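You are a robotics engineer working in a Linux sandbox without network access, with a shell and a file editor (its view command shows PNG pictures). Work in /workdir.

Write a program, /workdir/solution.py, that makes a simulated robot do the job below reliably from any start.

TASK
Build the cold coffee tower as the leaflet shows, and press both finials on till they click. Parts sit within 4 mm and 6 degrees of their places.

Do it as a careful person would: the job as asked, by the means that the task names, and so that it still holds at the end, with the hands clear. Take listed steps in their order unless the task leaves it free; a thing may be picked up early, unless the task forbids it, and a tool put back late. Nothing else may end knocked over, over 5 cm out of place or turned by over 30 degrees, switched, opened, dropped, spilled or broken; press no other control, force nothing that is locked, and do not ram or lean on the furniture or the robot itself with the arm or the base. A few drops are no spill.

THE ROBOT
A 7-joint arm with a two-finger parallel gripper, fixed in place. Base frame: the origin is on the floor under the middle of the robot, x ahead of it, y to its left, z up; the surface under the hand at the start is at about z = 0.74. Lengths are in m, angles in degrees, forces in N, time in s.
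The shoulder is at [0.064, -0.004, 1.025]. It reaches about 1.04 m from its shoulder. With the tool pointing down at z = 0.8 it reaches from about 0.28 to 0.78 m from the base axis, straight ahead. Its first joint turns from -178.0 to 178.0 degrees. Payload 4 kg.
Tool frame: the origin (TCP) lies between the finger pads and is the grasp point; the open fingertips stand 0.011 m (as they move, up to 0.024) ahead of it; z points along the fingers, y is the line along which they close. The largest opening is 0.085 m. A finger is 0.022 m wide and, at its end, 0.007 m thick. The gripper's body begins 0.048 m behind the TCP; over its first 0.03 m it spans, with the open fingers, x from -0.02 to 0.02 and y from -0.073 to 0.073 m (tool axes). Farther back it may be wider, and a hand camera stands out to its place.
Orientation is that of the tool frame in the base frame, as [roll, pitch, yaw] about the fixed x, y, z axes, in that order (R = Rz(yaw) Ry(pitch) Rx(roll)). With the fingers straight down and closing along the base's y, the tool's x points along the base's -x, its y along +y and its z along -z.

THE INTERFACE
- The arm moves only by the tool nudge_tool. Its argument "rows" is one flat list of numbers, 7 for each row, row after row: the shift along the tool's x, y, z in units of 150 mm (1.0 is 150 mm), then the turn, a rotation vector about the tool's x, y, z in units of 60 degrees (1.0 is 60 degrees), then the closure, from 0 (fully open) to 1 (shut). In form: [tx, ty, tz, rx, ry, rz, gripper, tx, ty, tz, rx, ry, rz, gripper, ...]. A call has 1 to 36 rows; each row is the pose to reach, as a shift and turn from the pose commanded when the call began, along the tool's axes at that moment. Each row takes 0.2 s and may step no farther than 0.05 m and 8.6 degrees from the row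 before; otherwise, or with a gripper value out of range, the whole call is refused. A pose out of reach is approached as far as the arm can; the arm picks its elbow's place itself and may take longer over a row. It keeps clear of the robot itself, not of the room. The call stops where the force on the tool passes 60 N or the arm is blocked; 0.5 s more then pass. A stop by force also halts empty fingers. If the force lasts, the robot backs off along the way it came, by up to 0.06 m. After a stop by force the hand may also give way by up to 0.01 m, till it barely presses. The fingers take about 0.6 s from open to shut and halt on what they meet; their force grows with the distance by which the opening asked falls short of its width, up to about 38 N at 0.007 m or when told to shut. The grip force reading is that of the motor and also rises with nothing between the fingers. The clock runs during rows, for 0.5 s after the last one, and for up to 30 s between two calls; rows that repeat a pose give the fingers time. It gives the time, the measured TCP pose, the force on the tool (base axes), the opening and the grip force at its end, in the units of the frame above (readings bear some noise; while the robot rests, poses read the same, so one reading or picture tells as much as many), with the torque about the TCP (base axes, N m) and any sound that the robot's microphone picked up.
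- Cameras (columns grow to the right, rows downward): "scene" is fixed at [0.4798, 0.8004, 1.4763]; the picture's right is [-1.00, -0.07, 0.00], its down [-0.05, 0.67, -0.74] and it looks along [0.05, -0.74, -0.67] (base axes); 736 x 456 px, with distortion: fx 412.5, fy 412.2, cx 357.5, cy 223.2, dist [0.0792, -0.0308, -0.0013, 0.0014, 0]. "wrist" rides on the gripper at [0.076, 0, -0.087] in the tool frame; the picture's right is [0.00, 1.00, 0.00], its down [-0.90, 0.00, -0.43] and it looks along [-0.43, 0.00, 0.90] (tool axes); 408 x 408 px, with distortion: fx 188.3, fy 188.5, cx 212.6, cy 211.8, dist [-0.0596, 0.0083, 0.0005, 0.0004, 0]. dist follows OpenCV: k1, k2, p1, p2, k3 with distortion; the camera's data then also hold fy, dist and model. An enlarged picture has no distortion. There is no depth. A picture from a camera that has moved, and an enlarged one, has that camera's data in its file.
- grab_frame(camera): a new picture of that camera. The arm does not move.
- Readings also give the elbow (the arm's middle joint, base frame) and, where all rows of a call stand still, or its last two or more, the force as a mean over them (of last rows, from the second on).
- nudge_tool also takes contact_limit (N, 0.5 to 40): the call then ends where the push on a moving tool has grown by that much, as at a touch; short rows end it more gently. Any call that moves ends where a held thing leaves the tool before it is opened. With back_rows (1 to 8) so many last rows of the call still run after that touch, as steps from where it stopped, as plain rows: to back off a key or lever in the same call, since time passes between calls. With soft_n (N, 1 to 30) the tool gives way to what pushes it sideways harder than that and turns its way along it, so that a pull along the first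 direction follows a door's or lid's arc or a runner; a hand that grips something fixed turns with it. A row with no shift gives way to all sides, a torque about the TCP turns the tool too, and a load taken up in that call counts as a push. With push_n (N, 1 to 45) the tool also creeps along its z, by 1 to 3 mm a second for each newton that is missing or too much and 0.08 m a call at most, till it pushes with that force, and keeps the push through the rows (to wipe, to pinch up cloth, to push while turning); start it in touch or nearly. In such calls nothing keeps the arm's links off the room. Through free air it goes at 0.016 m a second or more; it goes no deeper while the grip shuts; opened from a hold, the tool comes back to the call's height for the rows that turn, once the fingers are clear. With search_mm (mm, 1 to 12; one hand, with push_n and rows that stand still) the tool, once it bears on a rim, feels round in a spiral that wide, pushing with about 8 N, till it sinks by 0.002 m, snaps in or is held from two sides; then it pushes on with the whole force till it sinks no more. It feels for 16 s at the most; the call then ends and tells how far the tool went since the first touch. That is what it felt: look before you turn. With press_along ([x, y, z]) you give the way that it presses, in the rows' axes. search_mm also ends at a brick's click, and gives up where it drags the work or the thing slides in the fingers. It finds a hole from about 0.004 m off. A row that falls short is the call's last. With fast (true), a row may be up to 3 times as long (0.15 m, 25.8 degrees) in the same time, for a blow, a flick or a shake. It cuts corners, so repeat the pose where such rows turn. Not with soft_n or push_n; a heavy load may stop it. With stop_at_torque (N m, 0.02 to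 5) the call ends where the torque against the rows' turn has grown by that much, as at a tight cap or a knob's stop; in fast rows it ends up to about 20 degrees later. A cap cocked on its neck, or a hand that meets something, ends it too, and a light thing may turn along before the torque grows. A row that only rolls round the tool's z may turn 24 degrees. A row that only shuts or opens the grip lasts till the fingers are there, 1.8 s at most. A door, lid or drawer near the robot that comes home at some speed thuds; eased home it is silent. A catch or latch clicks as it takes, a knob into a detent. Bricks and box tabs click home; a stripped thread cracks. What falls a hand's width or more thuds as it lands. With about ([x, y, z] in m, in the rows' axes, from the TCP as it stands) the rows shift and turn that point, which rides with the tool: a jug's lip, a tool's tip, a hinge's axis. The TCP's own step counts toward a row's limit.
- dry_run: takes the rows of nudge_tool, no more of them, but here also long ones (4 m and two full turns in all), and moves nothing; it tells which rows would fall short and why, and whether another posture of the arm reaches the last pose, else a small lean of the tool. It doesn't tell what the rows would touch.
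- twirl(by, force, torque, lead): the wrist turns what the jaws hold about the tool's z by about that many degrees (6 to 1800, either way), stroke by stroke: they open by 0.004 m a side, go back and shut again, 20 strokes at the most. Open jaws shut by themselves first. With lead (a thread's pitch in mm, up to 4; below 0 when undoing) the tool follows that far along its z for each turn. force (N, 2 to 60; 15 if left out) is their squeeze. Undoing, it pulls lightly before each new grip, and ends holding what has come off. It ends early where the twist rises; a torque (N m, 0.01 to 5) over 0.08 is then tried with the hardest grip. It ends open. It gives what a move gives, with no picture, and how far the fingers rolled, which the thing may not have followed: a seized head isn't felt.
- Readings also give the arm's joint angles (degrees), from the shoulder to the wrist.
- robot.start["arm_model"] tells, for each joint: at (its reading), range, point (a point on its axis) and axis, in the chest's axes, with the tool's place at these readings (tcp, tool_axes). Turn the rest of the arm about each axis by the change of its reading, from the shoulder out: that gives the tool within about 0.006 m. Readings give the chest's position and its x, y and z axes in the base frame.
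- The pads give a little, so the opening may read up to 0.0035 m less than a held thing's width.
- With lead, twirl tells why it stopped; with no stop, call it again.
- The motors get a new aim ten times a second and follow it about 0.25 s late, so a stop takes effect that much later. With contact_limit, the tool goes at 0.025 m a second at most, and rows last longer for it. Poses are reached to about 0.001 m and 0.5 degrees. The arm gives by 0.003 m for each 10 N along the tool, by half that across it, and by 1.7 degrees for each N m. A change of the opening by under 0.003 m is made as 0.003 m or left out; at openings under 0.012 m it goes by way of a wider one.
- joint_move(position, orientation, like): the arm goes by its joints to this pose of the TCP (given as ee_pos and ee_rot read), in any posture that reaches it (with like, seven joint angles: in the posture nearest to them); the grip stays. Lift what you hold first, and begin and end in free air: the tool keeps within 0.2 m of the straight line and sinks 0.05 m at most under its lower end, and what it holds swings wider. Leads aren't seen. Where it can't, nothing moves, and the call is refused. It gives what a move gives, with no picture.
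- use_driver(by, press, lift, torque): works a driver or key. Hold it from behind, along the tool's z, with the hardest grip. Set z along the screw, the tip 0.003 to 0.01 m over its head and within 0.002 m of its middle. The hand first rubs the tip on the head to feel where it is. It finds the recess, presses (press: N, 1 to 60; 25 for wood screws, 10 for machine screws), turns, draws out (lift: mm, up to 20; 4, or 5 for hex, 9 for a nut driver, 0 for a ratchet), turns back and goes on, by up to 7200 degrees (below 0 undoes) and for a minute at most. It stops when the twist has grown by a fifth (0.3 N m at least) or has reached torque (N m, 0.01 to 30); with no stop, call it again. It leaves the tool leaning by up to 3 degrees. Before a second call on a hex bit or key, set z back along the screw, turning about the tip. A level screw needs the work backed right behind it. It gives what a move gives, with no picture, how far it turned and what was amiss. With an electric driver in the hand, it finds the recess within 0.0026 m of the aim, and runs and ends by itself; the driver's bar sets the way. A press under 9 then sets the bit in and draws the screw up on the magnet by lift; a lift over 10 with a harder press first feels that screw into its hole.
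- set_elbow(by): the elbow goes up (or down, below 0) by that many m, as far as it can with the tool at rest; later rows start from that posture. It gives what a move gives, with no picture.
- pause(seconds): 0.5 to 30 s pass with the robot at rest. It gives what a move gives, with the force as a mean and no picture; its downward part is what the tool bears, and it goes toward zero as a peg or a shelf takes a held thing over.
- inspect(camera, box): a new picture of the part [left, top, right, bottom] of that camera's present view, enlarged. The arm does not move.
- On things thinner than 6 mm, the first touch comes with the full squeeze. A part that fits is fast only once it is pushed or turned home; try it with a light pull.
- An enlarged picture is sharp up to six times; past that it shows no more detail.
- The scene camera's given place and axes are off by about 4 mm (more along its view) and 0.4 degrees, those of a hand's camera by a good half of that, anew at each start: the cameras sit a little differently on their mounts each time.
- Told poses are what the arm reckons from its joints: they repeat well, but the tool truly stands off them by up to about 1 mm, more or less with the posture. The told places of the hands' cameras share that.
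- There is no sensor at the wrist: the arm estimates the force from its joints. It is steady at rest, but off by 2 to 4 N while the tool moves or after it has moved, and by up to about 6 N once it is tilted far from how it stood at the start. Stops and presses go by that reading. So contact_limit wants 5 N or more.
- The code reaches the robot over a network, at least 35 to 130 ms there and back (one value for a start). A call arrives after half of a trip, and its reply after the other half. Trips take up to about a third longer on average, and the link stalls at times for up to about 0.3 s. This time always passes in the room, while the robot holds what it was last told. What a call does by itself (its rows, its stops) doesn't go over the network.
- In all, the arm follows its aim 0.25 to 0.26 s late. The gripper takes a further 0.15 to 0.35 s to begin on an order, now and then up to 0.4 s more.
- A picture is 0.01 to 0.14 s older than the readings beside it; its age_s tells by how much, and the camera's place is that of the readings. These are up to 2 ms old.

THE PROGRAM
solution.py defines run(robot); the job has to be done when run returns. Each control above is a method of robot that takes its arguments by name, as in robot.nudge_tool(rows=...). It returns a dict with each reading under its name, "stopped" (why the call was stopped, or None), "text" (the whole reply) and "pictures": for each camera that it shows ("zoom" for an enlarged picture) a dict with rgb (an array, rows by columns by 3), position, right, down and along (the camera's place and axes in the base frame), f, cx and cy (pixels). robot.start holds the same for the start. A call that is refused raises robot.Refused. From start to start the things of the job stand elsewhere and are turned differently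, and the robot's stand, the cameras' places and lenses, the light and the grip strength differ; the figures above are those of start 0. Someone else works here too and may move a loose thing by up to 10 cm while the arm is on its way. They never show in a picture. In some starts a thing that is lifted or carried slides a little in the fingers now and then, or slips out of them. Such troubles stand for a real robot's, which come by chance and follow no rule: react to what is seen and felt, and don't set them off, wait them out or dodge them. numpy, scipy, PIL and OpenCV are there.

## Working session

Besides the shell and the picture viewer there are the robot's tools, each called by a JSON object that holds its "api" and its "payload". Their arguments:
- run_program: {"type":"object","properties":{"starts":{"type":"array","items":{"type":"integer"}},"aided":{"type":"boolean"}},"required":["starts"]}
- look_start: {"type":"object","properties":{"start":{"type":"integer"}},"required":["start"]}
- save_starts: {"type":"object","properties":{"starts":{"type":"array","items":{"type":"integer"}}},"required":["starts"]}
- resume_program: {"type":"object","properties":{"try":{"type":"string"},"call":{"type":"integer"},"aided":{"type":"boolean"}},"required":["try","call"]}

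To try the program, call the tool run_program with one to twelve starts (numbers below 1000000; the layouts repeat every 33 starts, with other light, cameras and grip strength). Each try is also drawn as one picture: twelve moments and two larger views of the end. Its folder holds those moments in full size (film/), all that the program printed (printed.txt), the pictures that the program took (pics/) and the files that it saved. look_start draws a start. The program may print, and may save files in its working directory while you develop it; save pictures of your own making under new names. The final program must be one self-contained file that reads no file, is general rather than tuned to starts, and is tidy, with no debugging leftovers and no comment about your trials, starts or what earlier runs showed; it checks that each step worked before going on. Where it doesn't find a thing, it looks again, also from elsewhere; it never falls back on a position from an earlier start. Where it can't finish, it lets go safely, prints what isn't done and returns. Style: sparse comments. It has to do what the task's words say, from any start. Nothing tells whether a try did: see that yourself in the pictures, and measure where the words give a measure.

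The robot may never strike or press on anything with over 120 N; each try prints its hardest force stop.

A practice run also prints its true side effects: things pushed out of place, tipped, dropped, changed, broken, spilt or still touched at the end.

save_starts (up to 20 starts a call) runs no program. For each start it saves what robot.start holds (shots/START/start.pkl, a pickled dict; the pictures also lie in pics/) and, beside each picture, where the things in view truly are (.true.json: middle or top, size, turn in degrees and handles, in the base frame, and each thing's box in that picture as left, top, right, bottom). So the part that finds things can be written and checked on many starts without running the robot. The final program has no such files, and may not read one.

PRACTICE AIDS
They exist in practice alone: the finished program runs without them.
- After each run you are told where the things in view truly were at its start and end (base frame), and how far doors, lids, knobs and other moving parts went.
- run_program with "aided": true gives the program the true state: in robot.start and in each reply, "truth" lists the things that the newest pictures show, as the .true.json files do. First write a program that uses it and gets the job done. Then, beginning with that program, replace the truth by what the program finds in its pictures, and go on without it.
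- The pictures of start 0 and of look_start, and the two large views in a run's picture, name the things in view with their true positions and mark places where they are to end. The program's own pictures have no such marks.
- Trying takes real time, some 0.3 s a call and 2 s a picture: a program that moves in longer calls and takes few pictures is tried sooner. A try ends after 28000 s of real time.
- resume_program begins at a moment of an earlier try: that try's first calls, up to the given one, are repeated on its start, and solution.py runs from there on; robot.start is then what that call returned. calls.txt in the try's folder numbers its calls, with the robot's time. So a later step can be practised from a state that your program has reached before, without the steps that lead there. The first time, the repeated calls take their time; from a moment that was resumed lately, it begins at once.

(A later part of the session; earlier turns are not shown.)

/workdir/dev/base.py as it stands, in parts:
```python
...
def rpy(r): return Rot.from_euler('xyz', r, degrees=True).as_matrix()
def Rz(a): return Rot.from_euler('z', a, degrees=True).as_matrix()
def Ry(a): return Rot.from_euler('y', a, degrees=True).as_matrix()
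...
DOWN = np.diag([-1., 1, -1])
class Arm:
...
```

```bash
cd /workdir; cat > dev/kin0.py <<'E'
def skew(a): return np.array([[0, -a[2], a[1]], [a[2], 0, -a[0]], [-a[1], a[0], 0.]])
def unit(v):
    v = np.asarray(v, float); return v / np.linalg.norm(v, axis=-1, keepdims=True)
class Kin:
    def __init__(s, st):
        m = st['arm_model']; C = np.array(st['chest axes']).T; c = np.array(st['chest position'])
        s.q0 = np.radians(m['at']); s.lim = np.radians(m['range'])
        s.pt = np.array(m['point']) @ C.T + c; s.ax = unit(np.array(m['axis']) @ C.T)
        s.p0 = np.array(st['ee_pos']); s.R0 = rpy(st['ee_rot'])
        s.K = np.array([skew(a) for a in s.ax]); s.KK = s.K @ s.K
    def fk(s, q):
        n = len(q); R = np.tile(np.eye(3), (n, 1, 1)); t = np.zeros((n, 3)); P = np.empty((n, 7, 3)); A = np.empty((n, 7, 3))
        for i in range(7):
            P[:, i] = R @ s.pt[i] + t; A[:, i] = R @ s.ax[i]
            d = (q[:, i] - s.q0[i])[:, None, None]
            R = R @ (np.eye(3) + np.sin(d) * s.K[i] + (1 - np.cos(d)) * s.KK[i])
            t = P[:, i] - R @ s.pt[i]
        return R @ s.p0 + t, R @ s.R0, P, A
    def ik(s, p, R, q=None, iters=40):
        n = len(p)
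        if q is None:
            az = np.arctan2(p[:, 1], p[:, 0] - .06)
            q = np.tile(np.radians([0, 30, 0, 80, 0, 70, 0.]), (n, 1)); q[:, 0] = az
            _, R1, _, _ = s.fk(q)
            D = np.swapaxes(R1, 1, 2) @ R
            q[:, 6] = -np.arctan2(D[:, 1, 0] - D[:, 0, 1], D[:, 0, 0] + D[:, 1, 1])
        lo, hi = s.lim[:, 0] + .1, s.lim[:, 1] - .1
        for it in range(iters):
            p1, R1, P, A = s.fk(q)
            e = np.hstack([p - p1, .3 * Rot.from_matrix(R @ np.swapaxes(R1, 1, 2)).as_rotvec()])
            J = np.concatenate([np.cross(A, p1[:, None] - P), .3 * A], 2)
            dq = (J @ np.linalg.solve(np.swapaxes(J, 1, 2) @ J + 1e-3 * np.eye(6), e[..., None]))[..., 0]
            dq /= np.maximum(1, np.abs(dq).max(1, keepdims=True) / .4)
            q = q + dq; q[:, 6] = (q[:, 6] + np.pi) % (2 * np.pi) - np.pi
            q = np.clip(q, lo, hi)
        return q, np.linalg.norm(e, axis=1)
CAMP = np.array([.076, 0, -.087]); CAMR = np.array([[0, 1, 0], [-.9023, 0, -.431], [-.431, 0, .9023]]).T
def proj(pic, X):
    R = np.array([pic['right'], pic['down'], pic['along']]); c = (np.atleast_2d(X) - pic['position']) @ R.T
    x = c[:, :2] / c[:, 2:]
    if 'dist' in pic:
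        k = pic['dist']; r2 = (x ** 2).sum(1, keepdims=True); x = x * (1 + k[0] * r2 + k[1] * r2 ** 2)
    return x * pic['f'] + [pic['cx'], pic['cy']]
def view_pose(X, az, el, dist, off=20):
    """tool pose whose camera sees X from azimuth az (direction of looking), el degrees below level"""
    Rt = Rz(az) @ Ry(-(90 - el) + 25.5 - off) @ DOWN
    d = Rz(az) @ np.array([np.cos(np.radians(el)), 0, -np.sin(np.radians(el))])
    return np.array(X) - d * dist - Rt @ CAMP, Rt
E
cat dev/base.py dev/kin0.py > solution.py; cat >> solution.py <<'E'
import pickle, time
def run(robot):
    a=Arm(robot); K=Kin(robot.start); log=[]
    ref=robot.grab_frame(camera='wrist')['pictures']['wrist']
    def jm(p,R):
        q,e=K.ik(np.array([p]),np.array([R]))
        if e[0]>2e-3: print('unreach',p,e); return False
        t=time.time()
        try: r=robot.joint_move(position=list(map(float,p)),orientation=list(map(float,Rot.from_matrix(R).as_euler('xyz',degrees=True))),like=list(map(float,np.degrees(q[0]))))
        except robot.Refused as x: print('refused',x); return False
        print(np.round(np.degrees(q[0])),r['joint angles'],r['time'],np.round(np.array(r['ee_pos'])-p,4),r['stopped'])
        a.p,a.R,a.last=np.array(p),R,r
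        return True
    def zoom(X,half,tag):
        p=np.array(a.last['ee_pos']);R=rpy(a.last['ee_rot']);C=R@CAMR
        pic=dict(ref,position=p+R@CAMP,right=C[:,0],down=C[:,1],along=C[:,2])
        u=proj(pic,X)[0]; h=max(34,half/np.linalg.norm(pic['position']-X)*188)
        b=[int(np.clip(v,0,408)) for v in (u[0]-h,u[1]-h,u[0]+h,u[1]+h)]
        r=robot.inspect(camera='wrist',box=b); log.append((tag,a.last,r['pictures']['zoom'],r.get('truth')))
        print(tag,[t['name'] for t in r.get('truth',[])])
    # gripper from the scene camera
    u=proj(robot.start['pictures']['scene'],np.array([.33,.303,1.11]))[0]
    robot.inspect(camera='scene',box=[int(u[0]-80),int(u[1]-70),int(u[0]+80),int(u[1]+70)])
    for az,el in((0,80),(90,80),(180,80),(-90,80),(60,50),(-60,50),(-30,35),(140,60),(-140,60)):
        X=np.array([.542,-.046,.76])
        if jm(*view_pose(X,az,el,.27)): zoom(X,.11,f'base {az} {el}')
    items=dict(carafe=(.454,-.193,.776),basket=(.402,-.354,.768),valve=(.547,-.268,.764),disc=(.544,-.482,.748),amber=(.735,-.358,.778),funnel=(.686,-.52,.766),
      blue=(.5,-.39,.78),lid=(.375,-.18,.75),spost=(.541,.339,.792),fin1=(.62,.465,.75),fin2=(.55,.48,.75),shelf=(.498,.133,.746),lpost=(.646,.335,.824))
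    for n,X in items.items():
        X=np.array(X)
        for az,el in((-30 if X[1]<0 else 30,75),(-30 if X[1]<0 else 30,45)):
            if jm(*view_pose(X,az,el,.25,10)): zoom(X,.1 if n in('shelf','lpost') else .06,f'{n} {az} {el}')
    pickle.dump(log,open('log.pkl','wb'))
E
```

```text
(no output)
```

{"api": "run_program", "payload": {"starts": [0], "aided": true}}

```text
start 0: the program ran to its end; ended at 227 s after 58 calls; force stops 0; side effects: none; picture: runs/007_start0/film.png
truly, at the start (base frame, m): tower base middle [0.542, -0.046, 0.76], turned -9.0 degrees; medium post middle [0.647, 0.235, 0.812], turned -90.0 degrees; medium post middle [0.647, 0.185, 0.812], turned -90.0 degrees; tower shelf middle [0.498, 0.133, 0.746], turned -165.0 degrees; short post middle [0.541, 0.339, 0.792], turned 34.0 degrees; short post middle [0.739, 0.103, 0.78], turned 125.0 degrees; tower shelf middle [0.446, 0.248, 0.746], turned -14.0 degrees; long post middle [0.646, 0.335, 0.824], turned -90.0 degrees; long post middle [0.647, 0.285, 0.824], turned -90.0 degrees; tower shelf middle [0.501, 0.347, 0.746], turned -3.0 degrees; small carafe middle [0.454, -0.193, 0.776], turned 86.0 degrees; china funnel middle [0.686, -0.52, 0.766], turned 62.0 degrees; amber beaker middle [0.735, -0.358, 0.778], turned 59.0 degrees; grounds basket middle [0.402, -0.354, 0.768], turned -168.0 degrees; spreader disc middle [0.544, -0.482, 0.748], turned -54.0 degrees; drip valve middle [0.547, -0.268, 0.764], turned 29.0 degrees
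truly, at the end (base frame, m): tower base middle [0.542, -0.046, 0.76], turned -9.0 degrees; medium post middle [0.647, 0.235, 0.812], turned -90.0 degrees; medium post middle [0.647, 0.185, 0.812], turned -90.0 degrees; tower shelf middle [0.498, 0.133, 0.746], turned -165.0 degrees; short post middle [0.541, 0.339, 0.792], turned 34.0 degrees; short post middle [0.739, 0.103, 0.78], turned 125.0 degrees; tower shelf middle [0.446, 0.248, 0.746], turned -14.0 degrees; long post middle [0.646, 0.335, 0.824], turned -90.0 degrees; long post middle [0.647, 0.285, 0.824], turned -90.0 degrees; tower shelf middle [0.501, 0.347, 0.746], turned -3.0 degrees; small carafe middle [0.454, -0.193, 0.776], turned 86.0 degrees; china funnel middle [0.686, -0.52, 0.766], turned 62.0 degrees; amber beaker middle [0.735, -0.358, 0.778], turned 59.0 degrees; grounds basket middle [0.402, -0.354, 0.768], turned -168.0 degrees; flask lid middle [0.372, -0.204, 0.754], turned -82.0 degrees; finial middle [0.567, 0.461, 0.751], turned -55.0 degrees
wer shelf', 'long post', 'long post', 'tower shelf', 'small carafe', 'china funnel', 'amber beaker', 'grounds basket', 'spreader disc', 'drip valve']
unreach [0.62912196 0.47026657 0.90382155] [0.1368271]
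[ 48.  39.   6.  89.   7.  23. 161.] [45.7, 39.0, 3.2, 88.9, 11.3, 23.8, 156.9] 194.7 [0.0006 0.0006 0.0002] None
fin1 30 45 ['tower base', 'medium post', 'medium post', 'tower shelf', 'short post', 'short post', 'tower shelf', 'long post', 'long post', 'tower shelf', 'small carafe', 'china funnel', 'amber beaker', 'grounds basket', 'spreader disc', 'drip valve']
[ 44.  66.   1.  21.  -1.  94. 166.] [43.7, 66.0, -2.2, 21.0, 1.9, 93.3, 165.3] 199.0 [ 0.0005  0.     -0.    ] None
fin2 30 75 ['tower base', 'medium post', 'medium post', 'tower shelf', 'short post', 'short post', 'tower shelf', 'long post', 'long post', 'tower shelf', 'small carafe', 'china funnel', 'amber beaker', 'grounds basket', 'spreader disc', 'drip valve']
[ 58.  35.  10.  97.  11.  21. 150.] [57.4, 35.2, 10.0, 97.2, 12.2, 20.5, 148.8] 203.5 [0.0001 0.0005 0.0004] None
fin2 30 45 ['tower base', 'medium post', 'medium post', 'tower shelf', 'short post', 'short post', 'tower shelf', 'long post', 'long post', 'tower shelf', 'small carafe', 'china funnel', 'amber beaker', 'grounds basket', 'spreader disc', 'drip valve']
[  17.   30.   -0.   94.    0.   56. -167.] [18.0, 30.3, 1.2, 94.3, -0.3, 55.9, -166.6] 220.1 [0.0003 0.0005 0.0001] None
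shelf 30 75 ['tower base', 'medium post', 'medium post', 'tower shelf', 'short post', 'short post', 'tower shelf', 'long post', 'long post', 'tower shelf', 'small carafe', 'china funnel', 'amber beaker', 'grounds basket', 'spreader disc', 'drip valve']
[ -25.   18.  -37.  137.  -24.    0. -134.] [-24.6, 18.1, -36.2, 137.4, -24.0, 0.3, -133.8] 223.7 [-0.0003  0.0004 -0.0004] None
shelf 30 45 ['tower base', 'medium post', 'medium post', 'tower shelf', 'short post', 'short post', 'tower shelf', 'long post', 'long post', 'tower shelf', 'small carafe', 'china funnel', 'amber beaker', 'grounds basket', 'spreader disc', 'drip valve']
unreach [0.65512196 0.34026657 0.97782155] [0.04668922]
[  37.   27.   11.   96.  -12.   29. -169.] [38.4, 26.8, 12.9, 96.1, -13.4, 28.7, -168.1] 227.3 [-0.0001 -0.0003  0.    ] None
lpost 30 45 ['tower base', 'medium post', 'medium post', 'tower shelf', 'short post', 'short post', 'tower shelf', 'long post', 'long post', 'tower shelf', 'small carafe', 'china funnel', 'amber beaker', 'grounds basket', 'spreader disc', 'drip valve']
```

```bash
cd /workdir; cut -c1-150 runs/007_start0/printed.txt | grep -v "tower base'" | head -40; python3 - <<'E'
import pickle,cv2,numpy as np
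L=pickle.load(open('runs/007_start0/log.pkl','rb'))
print(len(L))
W=np.zeros((408*5,408*6,3),np.uint8)
for i,(tag,r,p,t) in enumerate(L[:30]):
    im=p['rgb'][...,::-1].copy(); cv2.putText(im,f'{i} {tag}',(5,20),0,.6,(0,255,255),2)
    W[i//6*408:i//6*408+408,i%6*408:i%6*408+408]=im
cv2.imwrite('pics/a.png',W)
E
```

```text
[   1.   30.   10.   86.   -7.   60. -169.] [2.0, 30.3, 11.8, 85.4, -7.5, 60.7, -168.2] 16.0 [-0.0003  0.0002 -0.    ] None
[ -5.  29.  -2.  88.  -4.  64. -84.] [-4.8, 28.6, -1.0, 87.9, -4.3, 63.8, -84.3] 21.1 [-0.0004  0.0004  0.0002] None
[-6. 27. -0. 90.  1. 67.  5.] [-5.9, 27.4, -0.4, 90.0, 0.8, 67.0, 5.1] 26.4 [ 0.0004 -0.0002 -0.    ] None
[-6. 29.  2. 87.  4. 63. 95.] [-7.2, 28.8, -0.5, 87.5, 5.3, 63.0, 94.2] 31.7 [0.0005 0.0003 0.0002] None
[-45.  30. -15. 101. -33.  56. -68.] [-43.1, 29.3, -12.1, 100.9, -34.5, 57.3, -66.7] 40.6 [-0.0003 -0.0001  0.    ] None
[ 35.  24.  15. 110.  39.  48.  72.] [34.9, 23.8, 15.3, 110.5, 39.4, 47.8, 71.2] 48.4 [-0.0005 -0.0003 -0.0001] None
unreach [0.45049776 0.00682884 0.91615451] [0.07117828]
[-15.  49.  -2.  55.  -9.  98. -26.] [-14.2, 48.7, -0.7, 55.2, -10.2, 98.2, -25.8] 54.1 [ 0.0002  0.     -0.0002] None
[ 7. 46.  4. 60. 11. 94. 35.] [6.1, 46.1, 2.3, 60.2, 12.3, 93.8, 34.3] 58.0 [-0.0001  0.0003  0.0001] None
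[-36.  27. -15.  95.   8.  59. 169.] [-37.4, 26.9, -16.2, 95.4, 8.4, 59.1, 168.4] 65.5 [0.0002 0.0005 0.0002] None
unreach [ 0.39529317 -0.15910559  0.91447994] [0.01224663]
[ -46.   33.    0.   85.    0.   62. -164.] [-43.5, 32.7, 3.8, 85.3, -2.4, 62.5, -161.9] 82.9 [ 0.0007 -0.0001 -0.0001] None
[ -81.   17.  -27.  130.  -31.   10. -124.] [-80.1, 16.7, -26.0, 129.6, -34.1, 10.3, -121.0] 86.3 [-0.0001 -0.0003 -0.0002] None
[-39.  43. -20.  70.  14.  70. 169.] [-40.1, 43.1, -21.7, 69.8, 15.4, 70.4, 168.3] 101.7 [-0.0004 -0.0001  0.0004] None
[-29.  20.  -1. 122.   9.   8. 169.] [-31.7, 20.0, -4.0, 122.3, 14.1, 8.4, 165.0] 105.6 [-0.0005 -0.0002  0.0001] None
[ -44.   65.    1.   23.   -1.   92. -165.] [-43.9, 64.7, 4.2, 24.0, -3.5, 91.6, -164.6] 122.9 [ 0.0002 -0.0001 -0.0001] None
[ -59.   36.  -11.   97.  -12.   20. -148.] [-59.4, 36.0, -11.5, 97.0, -11.0, 20.4, -149.1] 127.3 [-0.0002 -0.0001  0.0003] None
unreach [ 0.74412196 -0.36326657  0.93182155] [0.23652504]
[-31.  41.  -6.  80.  11.  30. 169.] [-31.5, 40.8, -7.6, 79.7, 12.7, 30.7, 167.8] 144.1 [0.     0.0005 0.0002] None
unreach [ 0.69512196 -0.52526657  0.91982155] [0.3135867]
[ -45.   48.   -4.   67.   -6.   36. -163.] [-43.6, 48.1, -0.3, 66.6, -10.7, 37.1, -159.3] 161.4 [0.0005 0.0003 0.0003] None
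[ -41.   45.    1.   60.   -0.   76. -168.] [-39.8, 44.8, 3.6, 59.8, -2.5, 75.9, -166.9] 164.2 [0.0005 0.0004 0.0007] None
[ -58.   23.  -13.  114.  -14.   16. -150.] [-55.2, 22.4, -8.9, 114.1, -18.6, 16.3, -145.6] 168.0 [0.0002 0.0003 0.0001] None
[-47.  21. -22. 111.  10.  50. 169.] [-47.8, 21.4, -23.1, 111.5, 10.6, 49.7, 168.8] 184.6 [-0.0003  0.0002  0.0003] None
unreach [ 0.31629317 -0.14610559  0.88847994] [0.17016331]
[ 29.  45. -13.  58.  10.  78. 169.] [29.0, 45.7, -13.9, 57.5, 10.2, 78.5, 169.0] 188.8 [-0.      0.0008 -0.0005] None
[ 41.  20.   4. 114.   8.  16. 165.] [39.4, 20.2, 1.4, 113.9, 12.7, 17.2, 160.5] 192.7 [-0.0001  0.0005 -0.0003] None
unreach [0.62912196 0.47026657 0.90382155] [0.1368271]
[ 48.  39.   6.  89.   7.  23. 161.] [45.7, 39.0, 3.2, 88.9, 11.3, 23.8, 156.9] 194.7 [0.0006 0.0006 0.0002] None
[ 44.  66.   1.  21.  -1.  94. 166.] [43.7, 66.0, -2.2, 21.0, 1.9, 93.3, 165.3] 199.0 [ 0.0005  0.     -0.    ] None
[ 58.  35.  10.  97.  11.  21. 150.] [57.4, 35.2, 10.0, 97.2, 12.2, 20.5, 148.8] 203.5 [0.0001 0.0005 0.0004] None
[  17.   30.   -0.   94.    0.   56. -167.] [18.0, 30.3, 1.2, 94.3, -0.3, 55.9, -166.6] 220.1 [0.0003 0.0005 0.0001] None
[ -25.   18.  -37.  137.  -24.    0. -134.] [-24.6, 18.1, -36.2, 137.4, -24.0, 0.3, -133.8] 223.7 [-0.0003  0.0004 -0.0004] None
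unreach [0.65512196 0.34026657 0.97782155] [0.04668922]
[  37.   27.   11.   96.  -12.   29. -169.] [38.4, 26.8, 12.9, 96.1, -13.4, 28.7, -168.1] 227.3 [-0.0001 -0.0003  0.    ] None
28
```

View /workdir/pics/a.png

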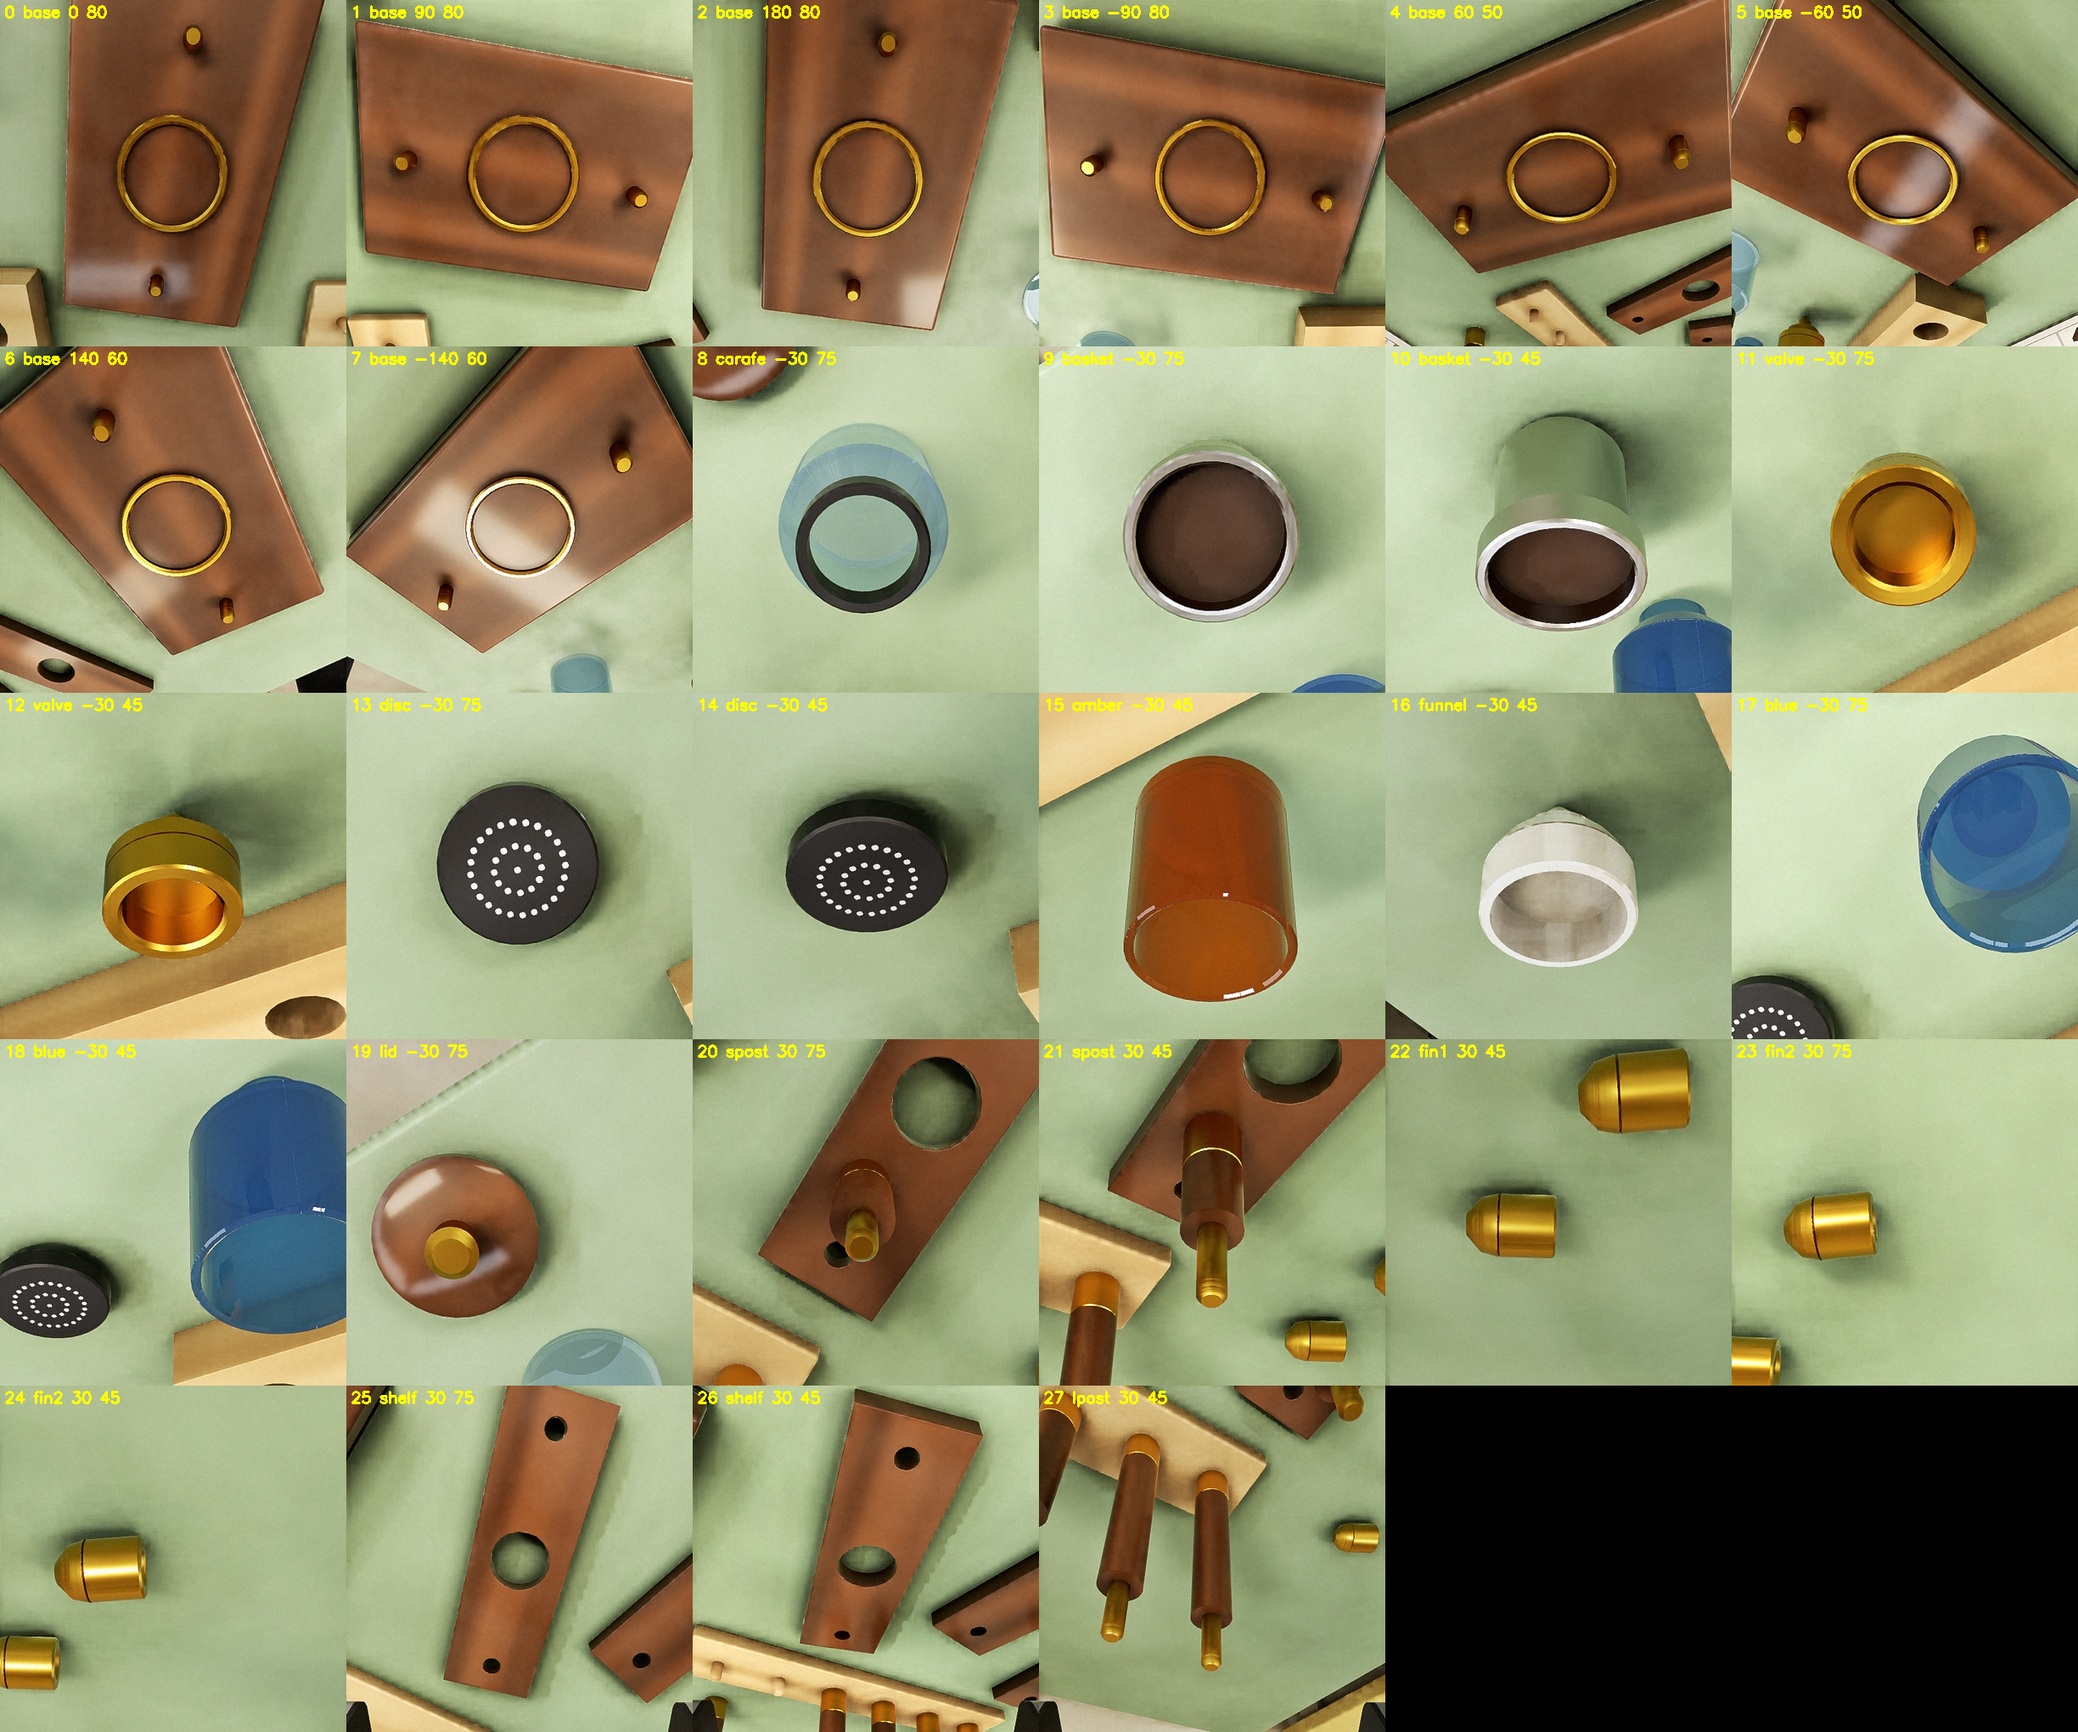

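View /workdir/runs/007_start0/pics/002_zoom.png

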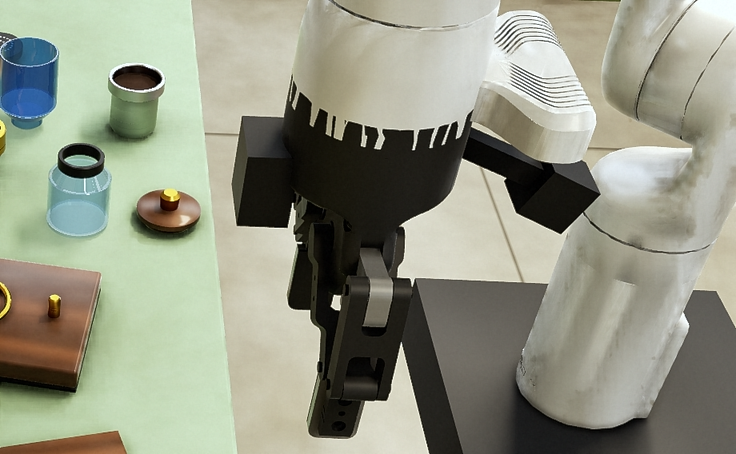

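```bash
cd /workdir
python3 - <<'E'
import pickle,numpy as np,sys
np.set_printoptions(precision=4,suppress=True,linewidth=160)
exec(open('dev/base.py').read()+open('dev/kin0.py').read())
L=pickle.load(open('runs/007_start0/log.pkl','rb'))
st=pickle.load(open('shots/0/start.pkl','rb'));K=Kin(st)
A=[];B=[]
for tag,r,p,t in L:
    R=rpy(r['ee_rot']);C=np.array([p['right'],p['down'],p['along']]).T
    A.append(np.r_[R.T@(p['position']-r['ee_pos']),np.degrees(Rot.from_matrix(R.T@C@CAMR.T).as_rotvec())])
    pf,Rf,_,_=K.fk(np.radians([r['joint angles']]))
    B.append(np.r_[pf[0]-r['ee_pos'],np.degrees(Rot.from_matrix(R.T@Rf[0]).as_rotvec())])
A=np.array(A);print(A[:6]);print(A.mean(0),A.std(0));B=np.array(B);print(B.mean(0),B.std(0),abs(B).max(0))
print([ (np.round(r['ft_force'],1).tolist()) for _,r,_,_ in L])
print(L[0][1]['text'])
E
```

```text
[[ 0.0749  0.0003 -0.0868 -0.0512 -0.025  -0.0767]
 [ 0.0753 -0.0004 -0.0868  0.081   0.0062  0.0045]
 [ 0.076   0.     -0.087   0.1167  0.1398 -0.028 ]
 [ 0.0759  0.0002 -0.0868 -0.098   0.0976 -0.0707]
 [ 0.0757 -0.0004 -0.0863 -0.0004 -0.0717 -0.0923]
 [ 0.0756  0.0004 -0.0869 -0.1497  0.1017 -0.0055]]
[ 0.0755  0.0001 -0.0867 -0.0709  0.0272 -0.0277] [0.0003 0.0003 0.0002 0.071  0.0666 0.0406]
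[-0.0001 -0.0003  0.0003  0.0226  0.0366 -0.0209] [0.0004 0.0004 0.0003 0.0477 0.0474 0.0572] [0.001  0.001  0.0011 0.1178 0.1788 0.1244]
[[0.0, 1.8, -0.5], [0.2, -0.5, 0.1], [0.9, 1.5, -0.3], [1.1, 0.4, -1.1], [-0.4, 1.1, 0.0], [0.7, -0.4, -1.5], [-0.8, -0.1, -0.4], [0.4, -1.2, -0.9], [0.7, -0.1, -0.1], [0.2, 1.1, -0.6], [2.1, 0.4, -1.1], [0.4, 0.3, -0.5], [2.5, -0.6, -1.6], [-0.5, 0.2, -0.1], [2.6, -0.2, -0.3], [1.8, 0.3, -1.0], [2.0, 1.6, -1.6], [0.1, -0.1, -1.0], [2.0, -0.5, -0.2], [0.9, -0.6, -0.8], [-0.1, 0.4, -0.5], [3.1, 1.4, -0.8], [0.1, 0.0, -0.3], [1.5, 1.0, 0.4], [2.0, 1.3, -1.5], [0.9, 1.9, -0.6], [1.7, 1.3, -1.0], [-0.5, 0.1, -2.1]]
time: 16.0
ee_pos: [0.5774, -0.0458, 0.9451]
ee_rot: [-180.0, 4.3, -179.7]
ft_force: [0.0, 1.8, -0.5]
wrist_torque: [-0.26, -0.02, -0.2]
finger_gap: 0.0851
grasp_force: 0.1
joint angles: [2.0, 30.3, 11.8, 85.4, -7.5, 60.7, -168.2]
elbow: [0.274, 0.0019, 1.3869]
chest position: [0.0001, 0.0, 1.0248]
chest axes: [[1.0, 0.0, 0.0], [0.0, 1.0, 0.0], [0.0, 0.0, 1.0]]
```

```bash
cd /workdir; cat > dev/m0_head.py <<'E'
"""Builds the cold coffee tower of the leaflet: finds the parts with the hand camera, plans a grasp
that also suits each part's place, and checks every step by sight and touch."""
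import cv2
import numpy as np
from scipy import ndimage
from scipy.spatial.transform import Rotation

MM = 1e-3
TABLE = 0.74
EX, EY, EZ = np.eye(3)


def unit(v):
    v = np.asarray(v, float)
    return v / np.maximum(np.linalg.norm(v, axis=-1, keepdims=True), 1e-12)


def turn(axis, degrees):
    return Rotation.from_rotvec(unit(axis) * np.radians(degrees)).as_matrix()


def frame(R=None, p=(0, 0, 0)):
    T = np.eye(4)
    T[:3, 3] = p
    if R is not None:
        T[:3, :3] = R
    return T


def inv(T):
    return frame(T[:3, :3].T, -T[:3, :3].T @ T[:3, 3])


def carry(T, points):
    return points @ T[:3, :3].T + T[:3, 3]


def shifted(T, by):
    return frame(T[:3, :3], T[:3, 3] + by)


def angle(a, b):
    return np.degrees(np.arccos(np.clip(unit(a) @ unit(b), -1, 1)))


def swing(a, b):
    """The smallest rotation that takes direction a to direction b."""
    axis = np.cross(a, b)
    if np.linalg.norm(axis) < 1e-9:
        axis = np.cross(a, EX if abs(a[0]) < 0.9 else EY)
    return turn(axis, angle(a, b))


def twist(x):
    return frame(Rotation.from_rotvec(x[3:]).as_matrix(), x[:3])


def untwist(T):
    return np.r_[T[:3, 3], Rotation.from_matrix(T[:3, :3]).as_rotvec()]


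def ring(n):
    a = np.linspace(0, 2 * np.pi, n, endpoint=False)
    return np.c_[np.cos(a), np.sin(a), np.zeros(n)]


E
cat > dev/m1_solids.py <<'E'
# ---------------------------------------------------------------- solids

class Lathe:
    """A turned solid. The profile (mm) runs from the foot outward and up, as (r, z, colour)."""

    def __init__(self, profile, at=(0, 0), clear=False):
        self.r, self.z = np.array([p[:2] for p in profile], float).T * MM
        self.colour = []
        for p in profile[:-1]:
            self.colour.append(p[2] if len(p) > 2 else self.colour[-1])
        self.at = np.r_[at, 0] * MM
        self.clear = clear
        self.dr, self.dz = np.diff(self.r), np.diff(self.z)
        self.normal = unit(np.c_[self.dz, -self.dr])

    def edges(self, eye, step):
        eye = eye - self.at
        points, tangents = [], []
        last = len(self.dr) - 1
        for i in np.flatnonzero(self.r > 0):
            a, b = max(i - 1, 0), min(i, last)
            u = ring(max(12, int(2 * np.pi * self.r[i] / step)))
            p = u * self.r[i] + EZ * self.z[i]
            if a != b and self.normal[a] @ self.normal[b] > 0.9 and self.colour[a] == self.colour[b]:
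                facing = [((u * n[0] + EZ * n[1]) * (eye - p)).sum(1) > 0 for n in self.normal[[a, b]]]
                u, p = u[facing[0] != facing[1]], p[facing[0] != facing[1]]
            points.append(p)
            tangents.append(np.c_[-u[:, 1], u[:, 0], u[:, 2]])
        for i in np.flatnonzero(self.normal[:, 0] > 0.1):
            nr, nz = self.normal[i]
            c = (self.r[i] - nz * (eye[2] - self.z[i]) / nr) / max(np.hypot(eye[0], eye[1]), 1e-9)
            n = int(np.hypot(self.dr[i], self.dz[i]) / step + 0.5)
            if abs(c) < 1 and n:
                t = (np.arange(n)[:, None] + 0.5) / n
                for a in np.arctan2(eye[1], eye[0]) + np.array([-1, 1]) * np.arccos(c):
                    u = np.array([np.cos(a), np.sin(a), 0])
                    along = u * self.dr[i] + EZ * self.dz[i]
                    points.append(u * self.r[i] + EZ * self.z[i] + t * along)
                    tangents.append(np.tile(unit(along), (n, 1)))
        return np.vstack(points) + self.at, np.vstack(tangents)

    def trace(self, eye, rays):
        """How far along each ray the solid is first met, and with which colour."""
        o = eye - self.at
        with np.errstate(all='ignore'):
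            k = self.dr / self.dz
            r0 = self.r[:-1] + k * (o[2] - self.z[:-1])
            kz = k * rays[:, 2:]
            a = (rays[:, :2] ** 2).sum(1, keepdims=True) - kz ** 2
            b = (rays[:, :2] @ o[:2])[:, None] - r0 * kz
            root = np.sqrt(b ** 2 - a * (o[:2] @ o[:2] - r0 ** 2))
            t = (-b - np.sign(self.dz) * root) / a
            s = (o[2] + t * rays[:, 2:] - self.z[:-1]) / self.dz
            flat = self.dz == 0
            tf = (self.z[:-1][flat] - o[2]) / rays[:, 2:]
            t[:, flat] = tf
            s[:, flat] = (np.hypot(o[0] + tf * rays[:, :1], o[1] + tf * rays[:, 1:2])
                          - self.r[:-1][flat]) / self.dr[flat]
        t[~((s >= 0) & (s <= 1) & (t > 0))] = np.inf
        return t.min(1), np.array(self.colour)[t.argmin(1)]

    def skin(self, step):
        """Points on the surface, with their normals and colours."""
        points, normals, colours = [], [], []
        for i, (nr, nz) in enumerate(self.normal):
            n = int(np.hypot(self.dr[i], self.dz[i]) / step + 0.7)
            for t in (np.arange(n) + 0.5) / max(n, 1):
                r = self.r[i] + t * self.dr[i]
                u = ring(max(3, int(2 * np.pi * r / step + 0.5)))
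                points.append(u * r + EZ * (self.z[i] + t * self.dz[i]) + self.at)
                normals.append(u * nr + EZ * nz)
                colours += [self.colour[i]] * len(u)
        return np.vstack(points), np.vstack(normals), np.array(colours)


class Board:
    """A box (mm) that stands on z = 0, with upright holes (x, radius) along its middle line."""
    clear = False

    def __init__(self, size, colour, holes=(), at=(0, 0, 0)):
        self.half = np.array(size, float) * MM / 2
        self.mid = np.array(at) * MM + EZ * self.half[2]
        self.colour = colour
        self.holes = np.array(holes, float).reshape(-1, 2) * MM

    def hole_at(self, p):
        index = np.full(len(p), -1)
        for i, (x, r) in enumerate(self.holes):
            index[np.hypot(p[:, 0] - x, p[:, 1]) < r] = i
        return index

    def edges(self, eye, step):
        points, tangents = [], []
        for i, e in enumerate(np.eye(3)):
            n = max(1, int(2 * self.half[i] / step))
            t = (np.arange(n)[:, None] + 0.5) / n * 2 - 1
            for a, b in ((1, 1), (1, -1), (-1, 1), (-1, -1)):
                points.append((t * e + a * np.roll(e, 1) + b * np.roll(e, 2)) * self.half)
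                tangents.append(np.tile(e, (n, 1)))
        for x, r in self.holes:
            u = ring(max(12, int(2 * np.pi * r / step)))
            for z in (-self.half[2], self.half[2]):
                points.append(u * r + [x, 0, z])
                tangents.append(np.c_[-u[:, 1], u[:, 0], u[:, 2]])
        return np.vstack(points) + self.mid, np.vstack(tangents)

    def trace(self, eye, rays):
        o = eye - self.mid
        with np.errstate(all='ignore'):
            a, b = (-self.half - o) / rays, (self.half - o) / rays
            t, out = np.minimum(a, b).max(1), np.maximum(a, b).min(1)
            miss = ~((t < out) & (t > 0))
            first, second = self.hole_at(o + t[:, None] * rays), self.hole_at(o + out[:, None] * rays)
        t = np.where(first >= 0, out, t)
        t[miss | ((first >= 0) & (first == second))] = np.inf
        return t, np.full(len(t), self.colour)

    def skin(self, step):
        points, normals = [], []
        ticks = [((np.arange(n) + 0.5) / n * 2 - 1) for n in np.maximum(1, (2 * self.half / step + 0.5).astype(int))]
        for i, e in enumerate(np.eye(3)):
            for side in (-1, 1):
                grid = np.meshgrid(*[[side] if j == i else ticks[j] for j in range(3)])
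                points.append(np.stack(grid, -1).reshape(-1, 3) * self.half)
                normals.append(np.tile(e * side, (len(points[-1]), 1)))
        points, normals = np.vstack(points), np.vstack(normals)
        keep = self.hole_at(points) < 0
        return points[keep] + self.mid, normals[keep], np.full(keep.sum(), self.colour)


E
cat > dev/shapes0.py <<'E'
GREEN, WOOD, BRASS, PINE, WHITE, BLACK, AQUA, BLUE, AMBER, GROUNDS, STEEL = range(11)
E
python3 - <<'E'
import pickle,cv2,numpy as np
L=pickle.load(open('/workdir/runs/007_start0/log.pkl','rb'))
im=np.hstack([cv2.resize(L[i][2]['rgb'][y:y+200,x:x+200,::-1],None,fx=3,fy=3,interpolation=cv2.INTER_CUBIC) for i,x,y in((4,130,110),(1,0,0),(21,110,190))])
cv2.imwrite('/workdir/pics/a.png',im)
E
```

```text
(no output)
```

View /workdir/pics/a.png

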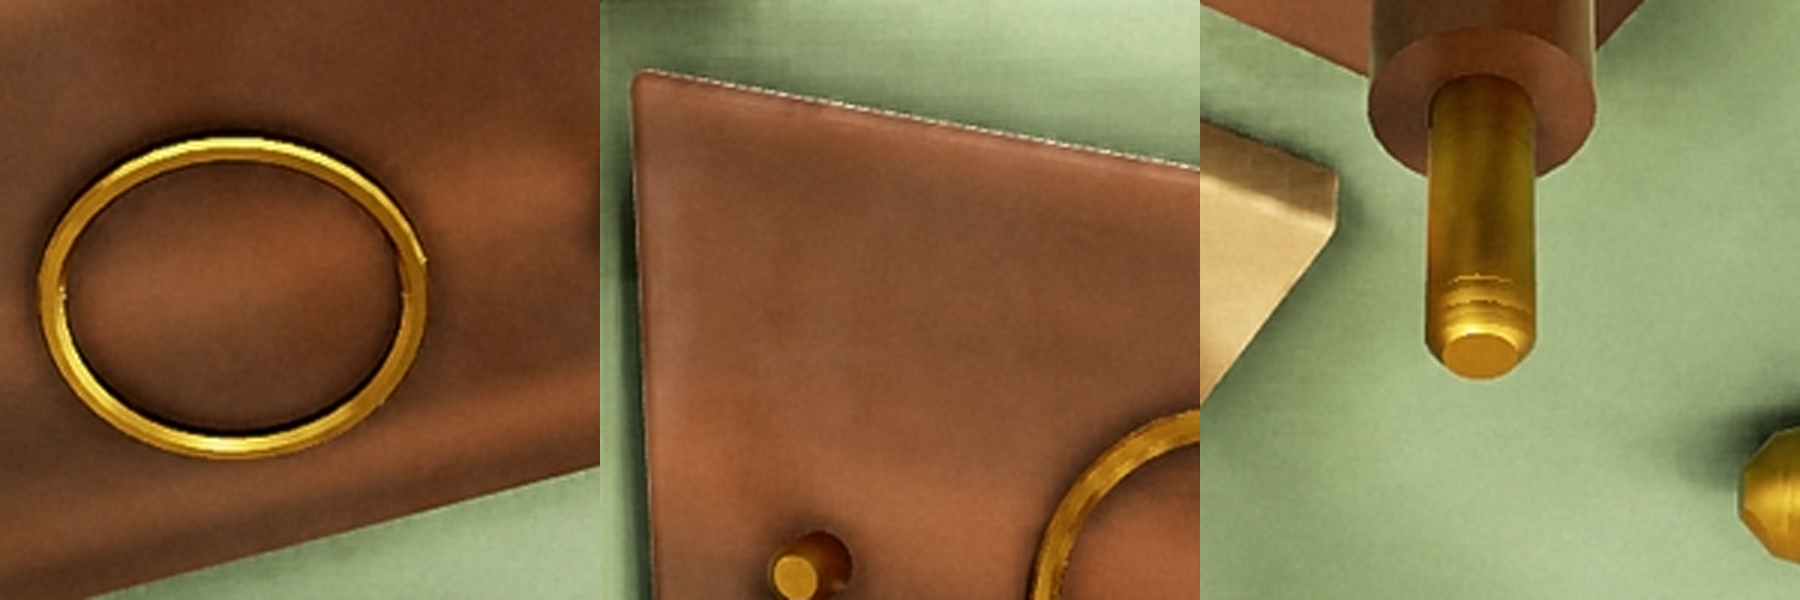

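```bash
cd /workdir; cat > dev/m3_fit.py <<'E'
# ---------------------------------------------------------------- pictures and edge fitting

def camera_frame(pic):
    axes = np.c_[pic['right'], pic['down'], pic['along']]
    return frame(Rotation.from_matrix(axes).as_matrix(), pic['position'])


class View:
    """An undistorted picture. `told` is the camera's place as read, `T` the place as corrected."""

    def __init__(self, pic, error=np.eye(4), gap=0.085):
        self.rgb = np.ascontiguousarray(pic['rgb'][..., :3], np.uint8)
        self.f, self.c = pic['f'], np.array([pic['cx'], pic['cy']]) - 0.5
        self.size = np.array(self.rgb.shape[1::-1])
        self.told = camera_frame(pic)
        self.T = self.told @ error
        self.gap = gap
        lab = cv2.cvtColor(cv2.GaussianBlur(self.rgb.astype(np.float32) / 255, (0, 0), 0.7), cv2.COLOR_RGB2Lab)
        lab[..., 1:] *= 1.5
        self.gx, self.gy = (cv2.Scharr(lab, -1, *d) / 32 for d in ((1, 0), (0, 1)))

    def pixels(self, p):
        """Picture coordinates of points given in the camera's frame."""
        return p[..., :2] / np.maximum(p[..., 2:], 1e-3) * self.f + self.c

    def inside(self, u, margin=2):
        return ((u > margin) & (u < self.size - 1 - margin)).all(-1)

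    def crossings(self, u, n, reach):
        """Edges that cross the normals n within reach pixels of u: their offsets and strengths."""
        k = np.arange(-reach, reach + 1, dtype=float)
        at = (u[:, None] + n[:, None] * k[:, None]).astype(np.float32)
        gx, gy = (cv2.remap(g, at, None, cv2.INTER_LINEAR) for g in (self.gx, self.gy))
        across = ((gx * n[:, :1, None] + gy * n[:, 1:, None]) ** 2).sum(2)
        square = across / ((gx ** 2 + gy ** 2).sum(2) + 1e-6)
        g = np.sqrt(across)
        a, b, c = g[:, :-2], g[:, 1:-1], g[:, 2:]
        peak = (b > a) & (b >= c)
        offset = k[1:-1] + np.where(peak, 0.5 * (a - c) / np.minimum(a - 2 * b + c, -1e-6), 0)
        return offset, peak * b / (b + 4) * np.minimum(b / 1.5, 1) * square[:, 1:-1] ** 6


def hidden(solids, eye, points, slack=0.6 * MM):
    rays = points - eye
    length = np.linalg.norm(rays, axis=1)
    out = np.zeros(len(points), bool)
    for s in solids:
        if not s.clear:
            out |= s.trace(eye, rays / length[:, None])[0] < length - slack
    return out


def outline(view, solids, T, screens=(), spacing=5):
    """The edges of solids at T (camera frame) that the view shows: points, pixels and normals."""
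    eye = inv(T)[:3, 3]
    step = max(spacing * np.linalg.norm(eye) / view.f, 1.2 * MM)
    p, t = (np.vstack(a) for a in zip(*[s.edges(eye, step) for s in solids]))
    u = view.pixels(carry(T, p))
    d = view.pixels(carry(T, p + t * 1e-4)) - u
    keep = view.inside(u) & (np.linalg.norm(d, axis=1) > 0.25e-4 * view.f / np.linalg.norm(eye))
    keep[keep] = ~hidden(solids, eye, p[keep])
    for others, S in screens:
        M = inv(S) @ view.T
        keep[keep] = ~hidden(others, M[:3, 3], carry(M @ T, p[keep]), 1.5 * MM)
    return p[keep], u[keep], unit(d[keep])[:, ::-1] * [1, -1]


def fit_edges(sightings, spread, reach=3 * MM):
    """Finds the parameters x that lay the models' edges on the pictures' edges.

    A sighting is (view, solids, place, screens), where place(x) is the model's pose in the
    camera's frame; spread is the prior's deviation for each parameter. Returns x and, for each
    sighting, how well its edges are borne out (0 to 1) and how many there are."""
    spread = np.asarray(spread, float)
    x = np.zeros(len(spread))
    support = [(0.0, 0)] * len(sightings)
    for blur in [reach * 0.55 ** i for i in range(8) if reach * 0.55 ** i > 0.3 * MM] + [0]:
        terms = []
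        for i, (view, solids, place, screens) in enumerate(sightings):
            T = place(x)
            p, u, n = outline(view, solids, T, screens)
            if len(p) < 8:
                support[i] = (0.0, 0)
                continue
            sigma = max(0.8, blur * view.f / carry(T, p)[:, 2].mean())
            J = np.column_stack([((view.pixels(carry(place(x + 1e-5 * e), p)) - u) * n).sum(1) / 1e-5
                                 for e in np.eye(len(x))])
            terms.append((i, J, sigma, *view.crossings(u, n, int(2.5 * sigma + 3))))
        dx = np.zeros(len(x))
        for _ in range(8):
            H, g = np.diag(spread ** -2), -x / spread ** 2
            for i, J, sigma, offset, strength in terms:
                w = strength * np.exp(-0.5 * ((offset - (J @ dx)[:, None]) / sigma) ** 2)
                support[i] = (float(w.max(1).mean()), len(w))
                total = w.sum(1)
                weight = total / (total + 0.25) / sigma ** 2 * 0.3
                H += J.T * weight @ J
                g += J.T @ (weight * (w * offset).sum(1) / (total + 1e-9))
            dx = np.linalg.solve(H, g)
        x = x + dx
    return x, support


E
cat > dev/off.py <<'E'
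import pickle,sys,time,json,glob,os
def load(*names):
    return ''.join(open(f'/workdir/dev/{n}.py').read() for n in names)
def draw(view,items,scale=2,col=(0,255,255)):
    im=cv2.resize(view.rgb[...,::-1],None,fx=scale,fy=scale,interpolation=cv2.INTER_CUBIC)
    for it in items:
        solids,T=it[:2]
        p,u,n=outline(view,solids,inv(view.T)@T,it[2] if len(it)>2 else (),spacing=4)
        for a in (u+.5)*scale-.5: cv2.circle(im,(int(a[0]*16),int(a[1]*16)),12,col,-1,cv2.LINE_AA,4)
    return im
def sheet(ims,cols,name='/workdir/pics/a.png'):
    h=max(i.shape[0] for i in ims);w=max(i.shape[1] for i in ims)
    W=np.zeros((h*((len(ims)+cols-1)//cols),w*cols,3),np.uint8)
    for k,i in enumerate(ims): W[k//cols*h:k//cols*h+i.shape[0],k%cols*w:k%cols*w+i.shape[1]]=i
    cv2.imwrite(name,W)
E
cat > dev/t_cal.py <<'E'
exec(open('/workdir/dev/off.py').read()); exec(load('m0_head','m1_solids','shapes0','m3_fit'))
np.set_printoptions(precision=3,suppress=True,linewidth=160)
L=pickle.load(open('runs/007_start0/log.pkl','rb'))
V=[View(l[2]) for l in L[:8]]
def base(px=70,ri=29,ro=33,rh=3,ph=20,e=.6):
    pin=[(5,20,BRASS),(5,18+ph),(3,20+ph),(0,20+ph)]
    return [Board((200-e,130-e,20-e/2),WOOD),Lathe(pin,(px,0)),Lathe(pin,(-px,0)),Lathe([(ro,20,BRASS),(ro,20+rh),(ri,20+rh),(ri,20)])]
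B0=frame(turn(EZ,-9),[.542,-.046,.74])
def go(S):
    sg=[(v,S,(lambda x,v=v: inv(v.told@twist(x[:6]))@B0@twist(np.r_[x[6:9],0,0,x[9]])),()) for v in V]
    return fit_edges(sg,[.003]*3+[.01]*3+[.003,.003,.003,.02])
if __name__=='__main__':
  t=time.time();x,s=go(base());print(x*1000,np.array(s).T,time.time()-t)
  for k,vals in dict(px=(66,67,68,69,70,71,72),ri=(28,28.5,29,29.5,30),ro=(32,32.5,33,33.5,34),rh=(2,3,4,5),ph=(16,18,19,20,21),e=(0,.6,1.2)).items():
    print(k,[(v,round(np.array(go(base(**{k:v}))[1])[:,0].mean(),3)) for v in vals])
  for v in V: v.T=v.told@twist(x[:6])
  B=B0@twist(np.r_[x[6:9],0,0,x[9]])
  sheet([draw(V[i],[(base(),B)]) for i in (1,5)],2)
E
python3 dev/t_cal.py
```

```text
[-0.282  1.938 -0.002  3.82   1.963 -1.333 -0.753 -0.449  0.862 10.782] [[  0.414   0.434   0.448   0.408   0.465   0.46    0.466   0.503]
 [425.    467.    426.    471.    487.    517.    525.    500.   ]] 0.1492764949798584
px [(66, np.float64(0.402)), (67, np.float64(0.404)), (68, np.float64(0.409)), (69, np.float64(0.433)), (70, np.float64(0.45)), (71, np.float64(0.426)), (72, np.float64(0.414))]
ri [(28, np.float64(0.433)), (28.5, np.float64(0.427)), (29, np.float64(0.45)), (29.5, np.float64(0.499)), (30, np.float64(0.495))]
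ro [(32, np.float64(0.435)), (32.5, np.float64(0.434)), (33, np.float64(0.45)), (33.5, np.float64(0.478)), (34, np.float64(0.477))]
rh [(2, np.float64(0.443)), (3, np.float64(0.45)), (4, np.float64(0.459)), (5, np.float64(0.478))]
ph [(16, np.float64(0.433)), (18, np.float64(0.44)), (19, np.float64(0.445)), (20, np.float64(0.45)), (21, np.float64(0.442))]
e [(0, np.float64(0.433)), (0.6, np.float64(0.45)), (1.2, np.float64(0.463))]
```

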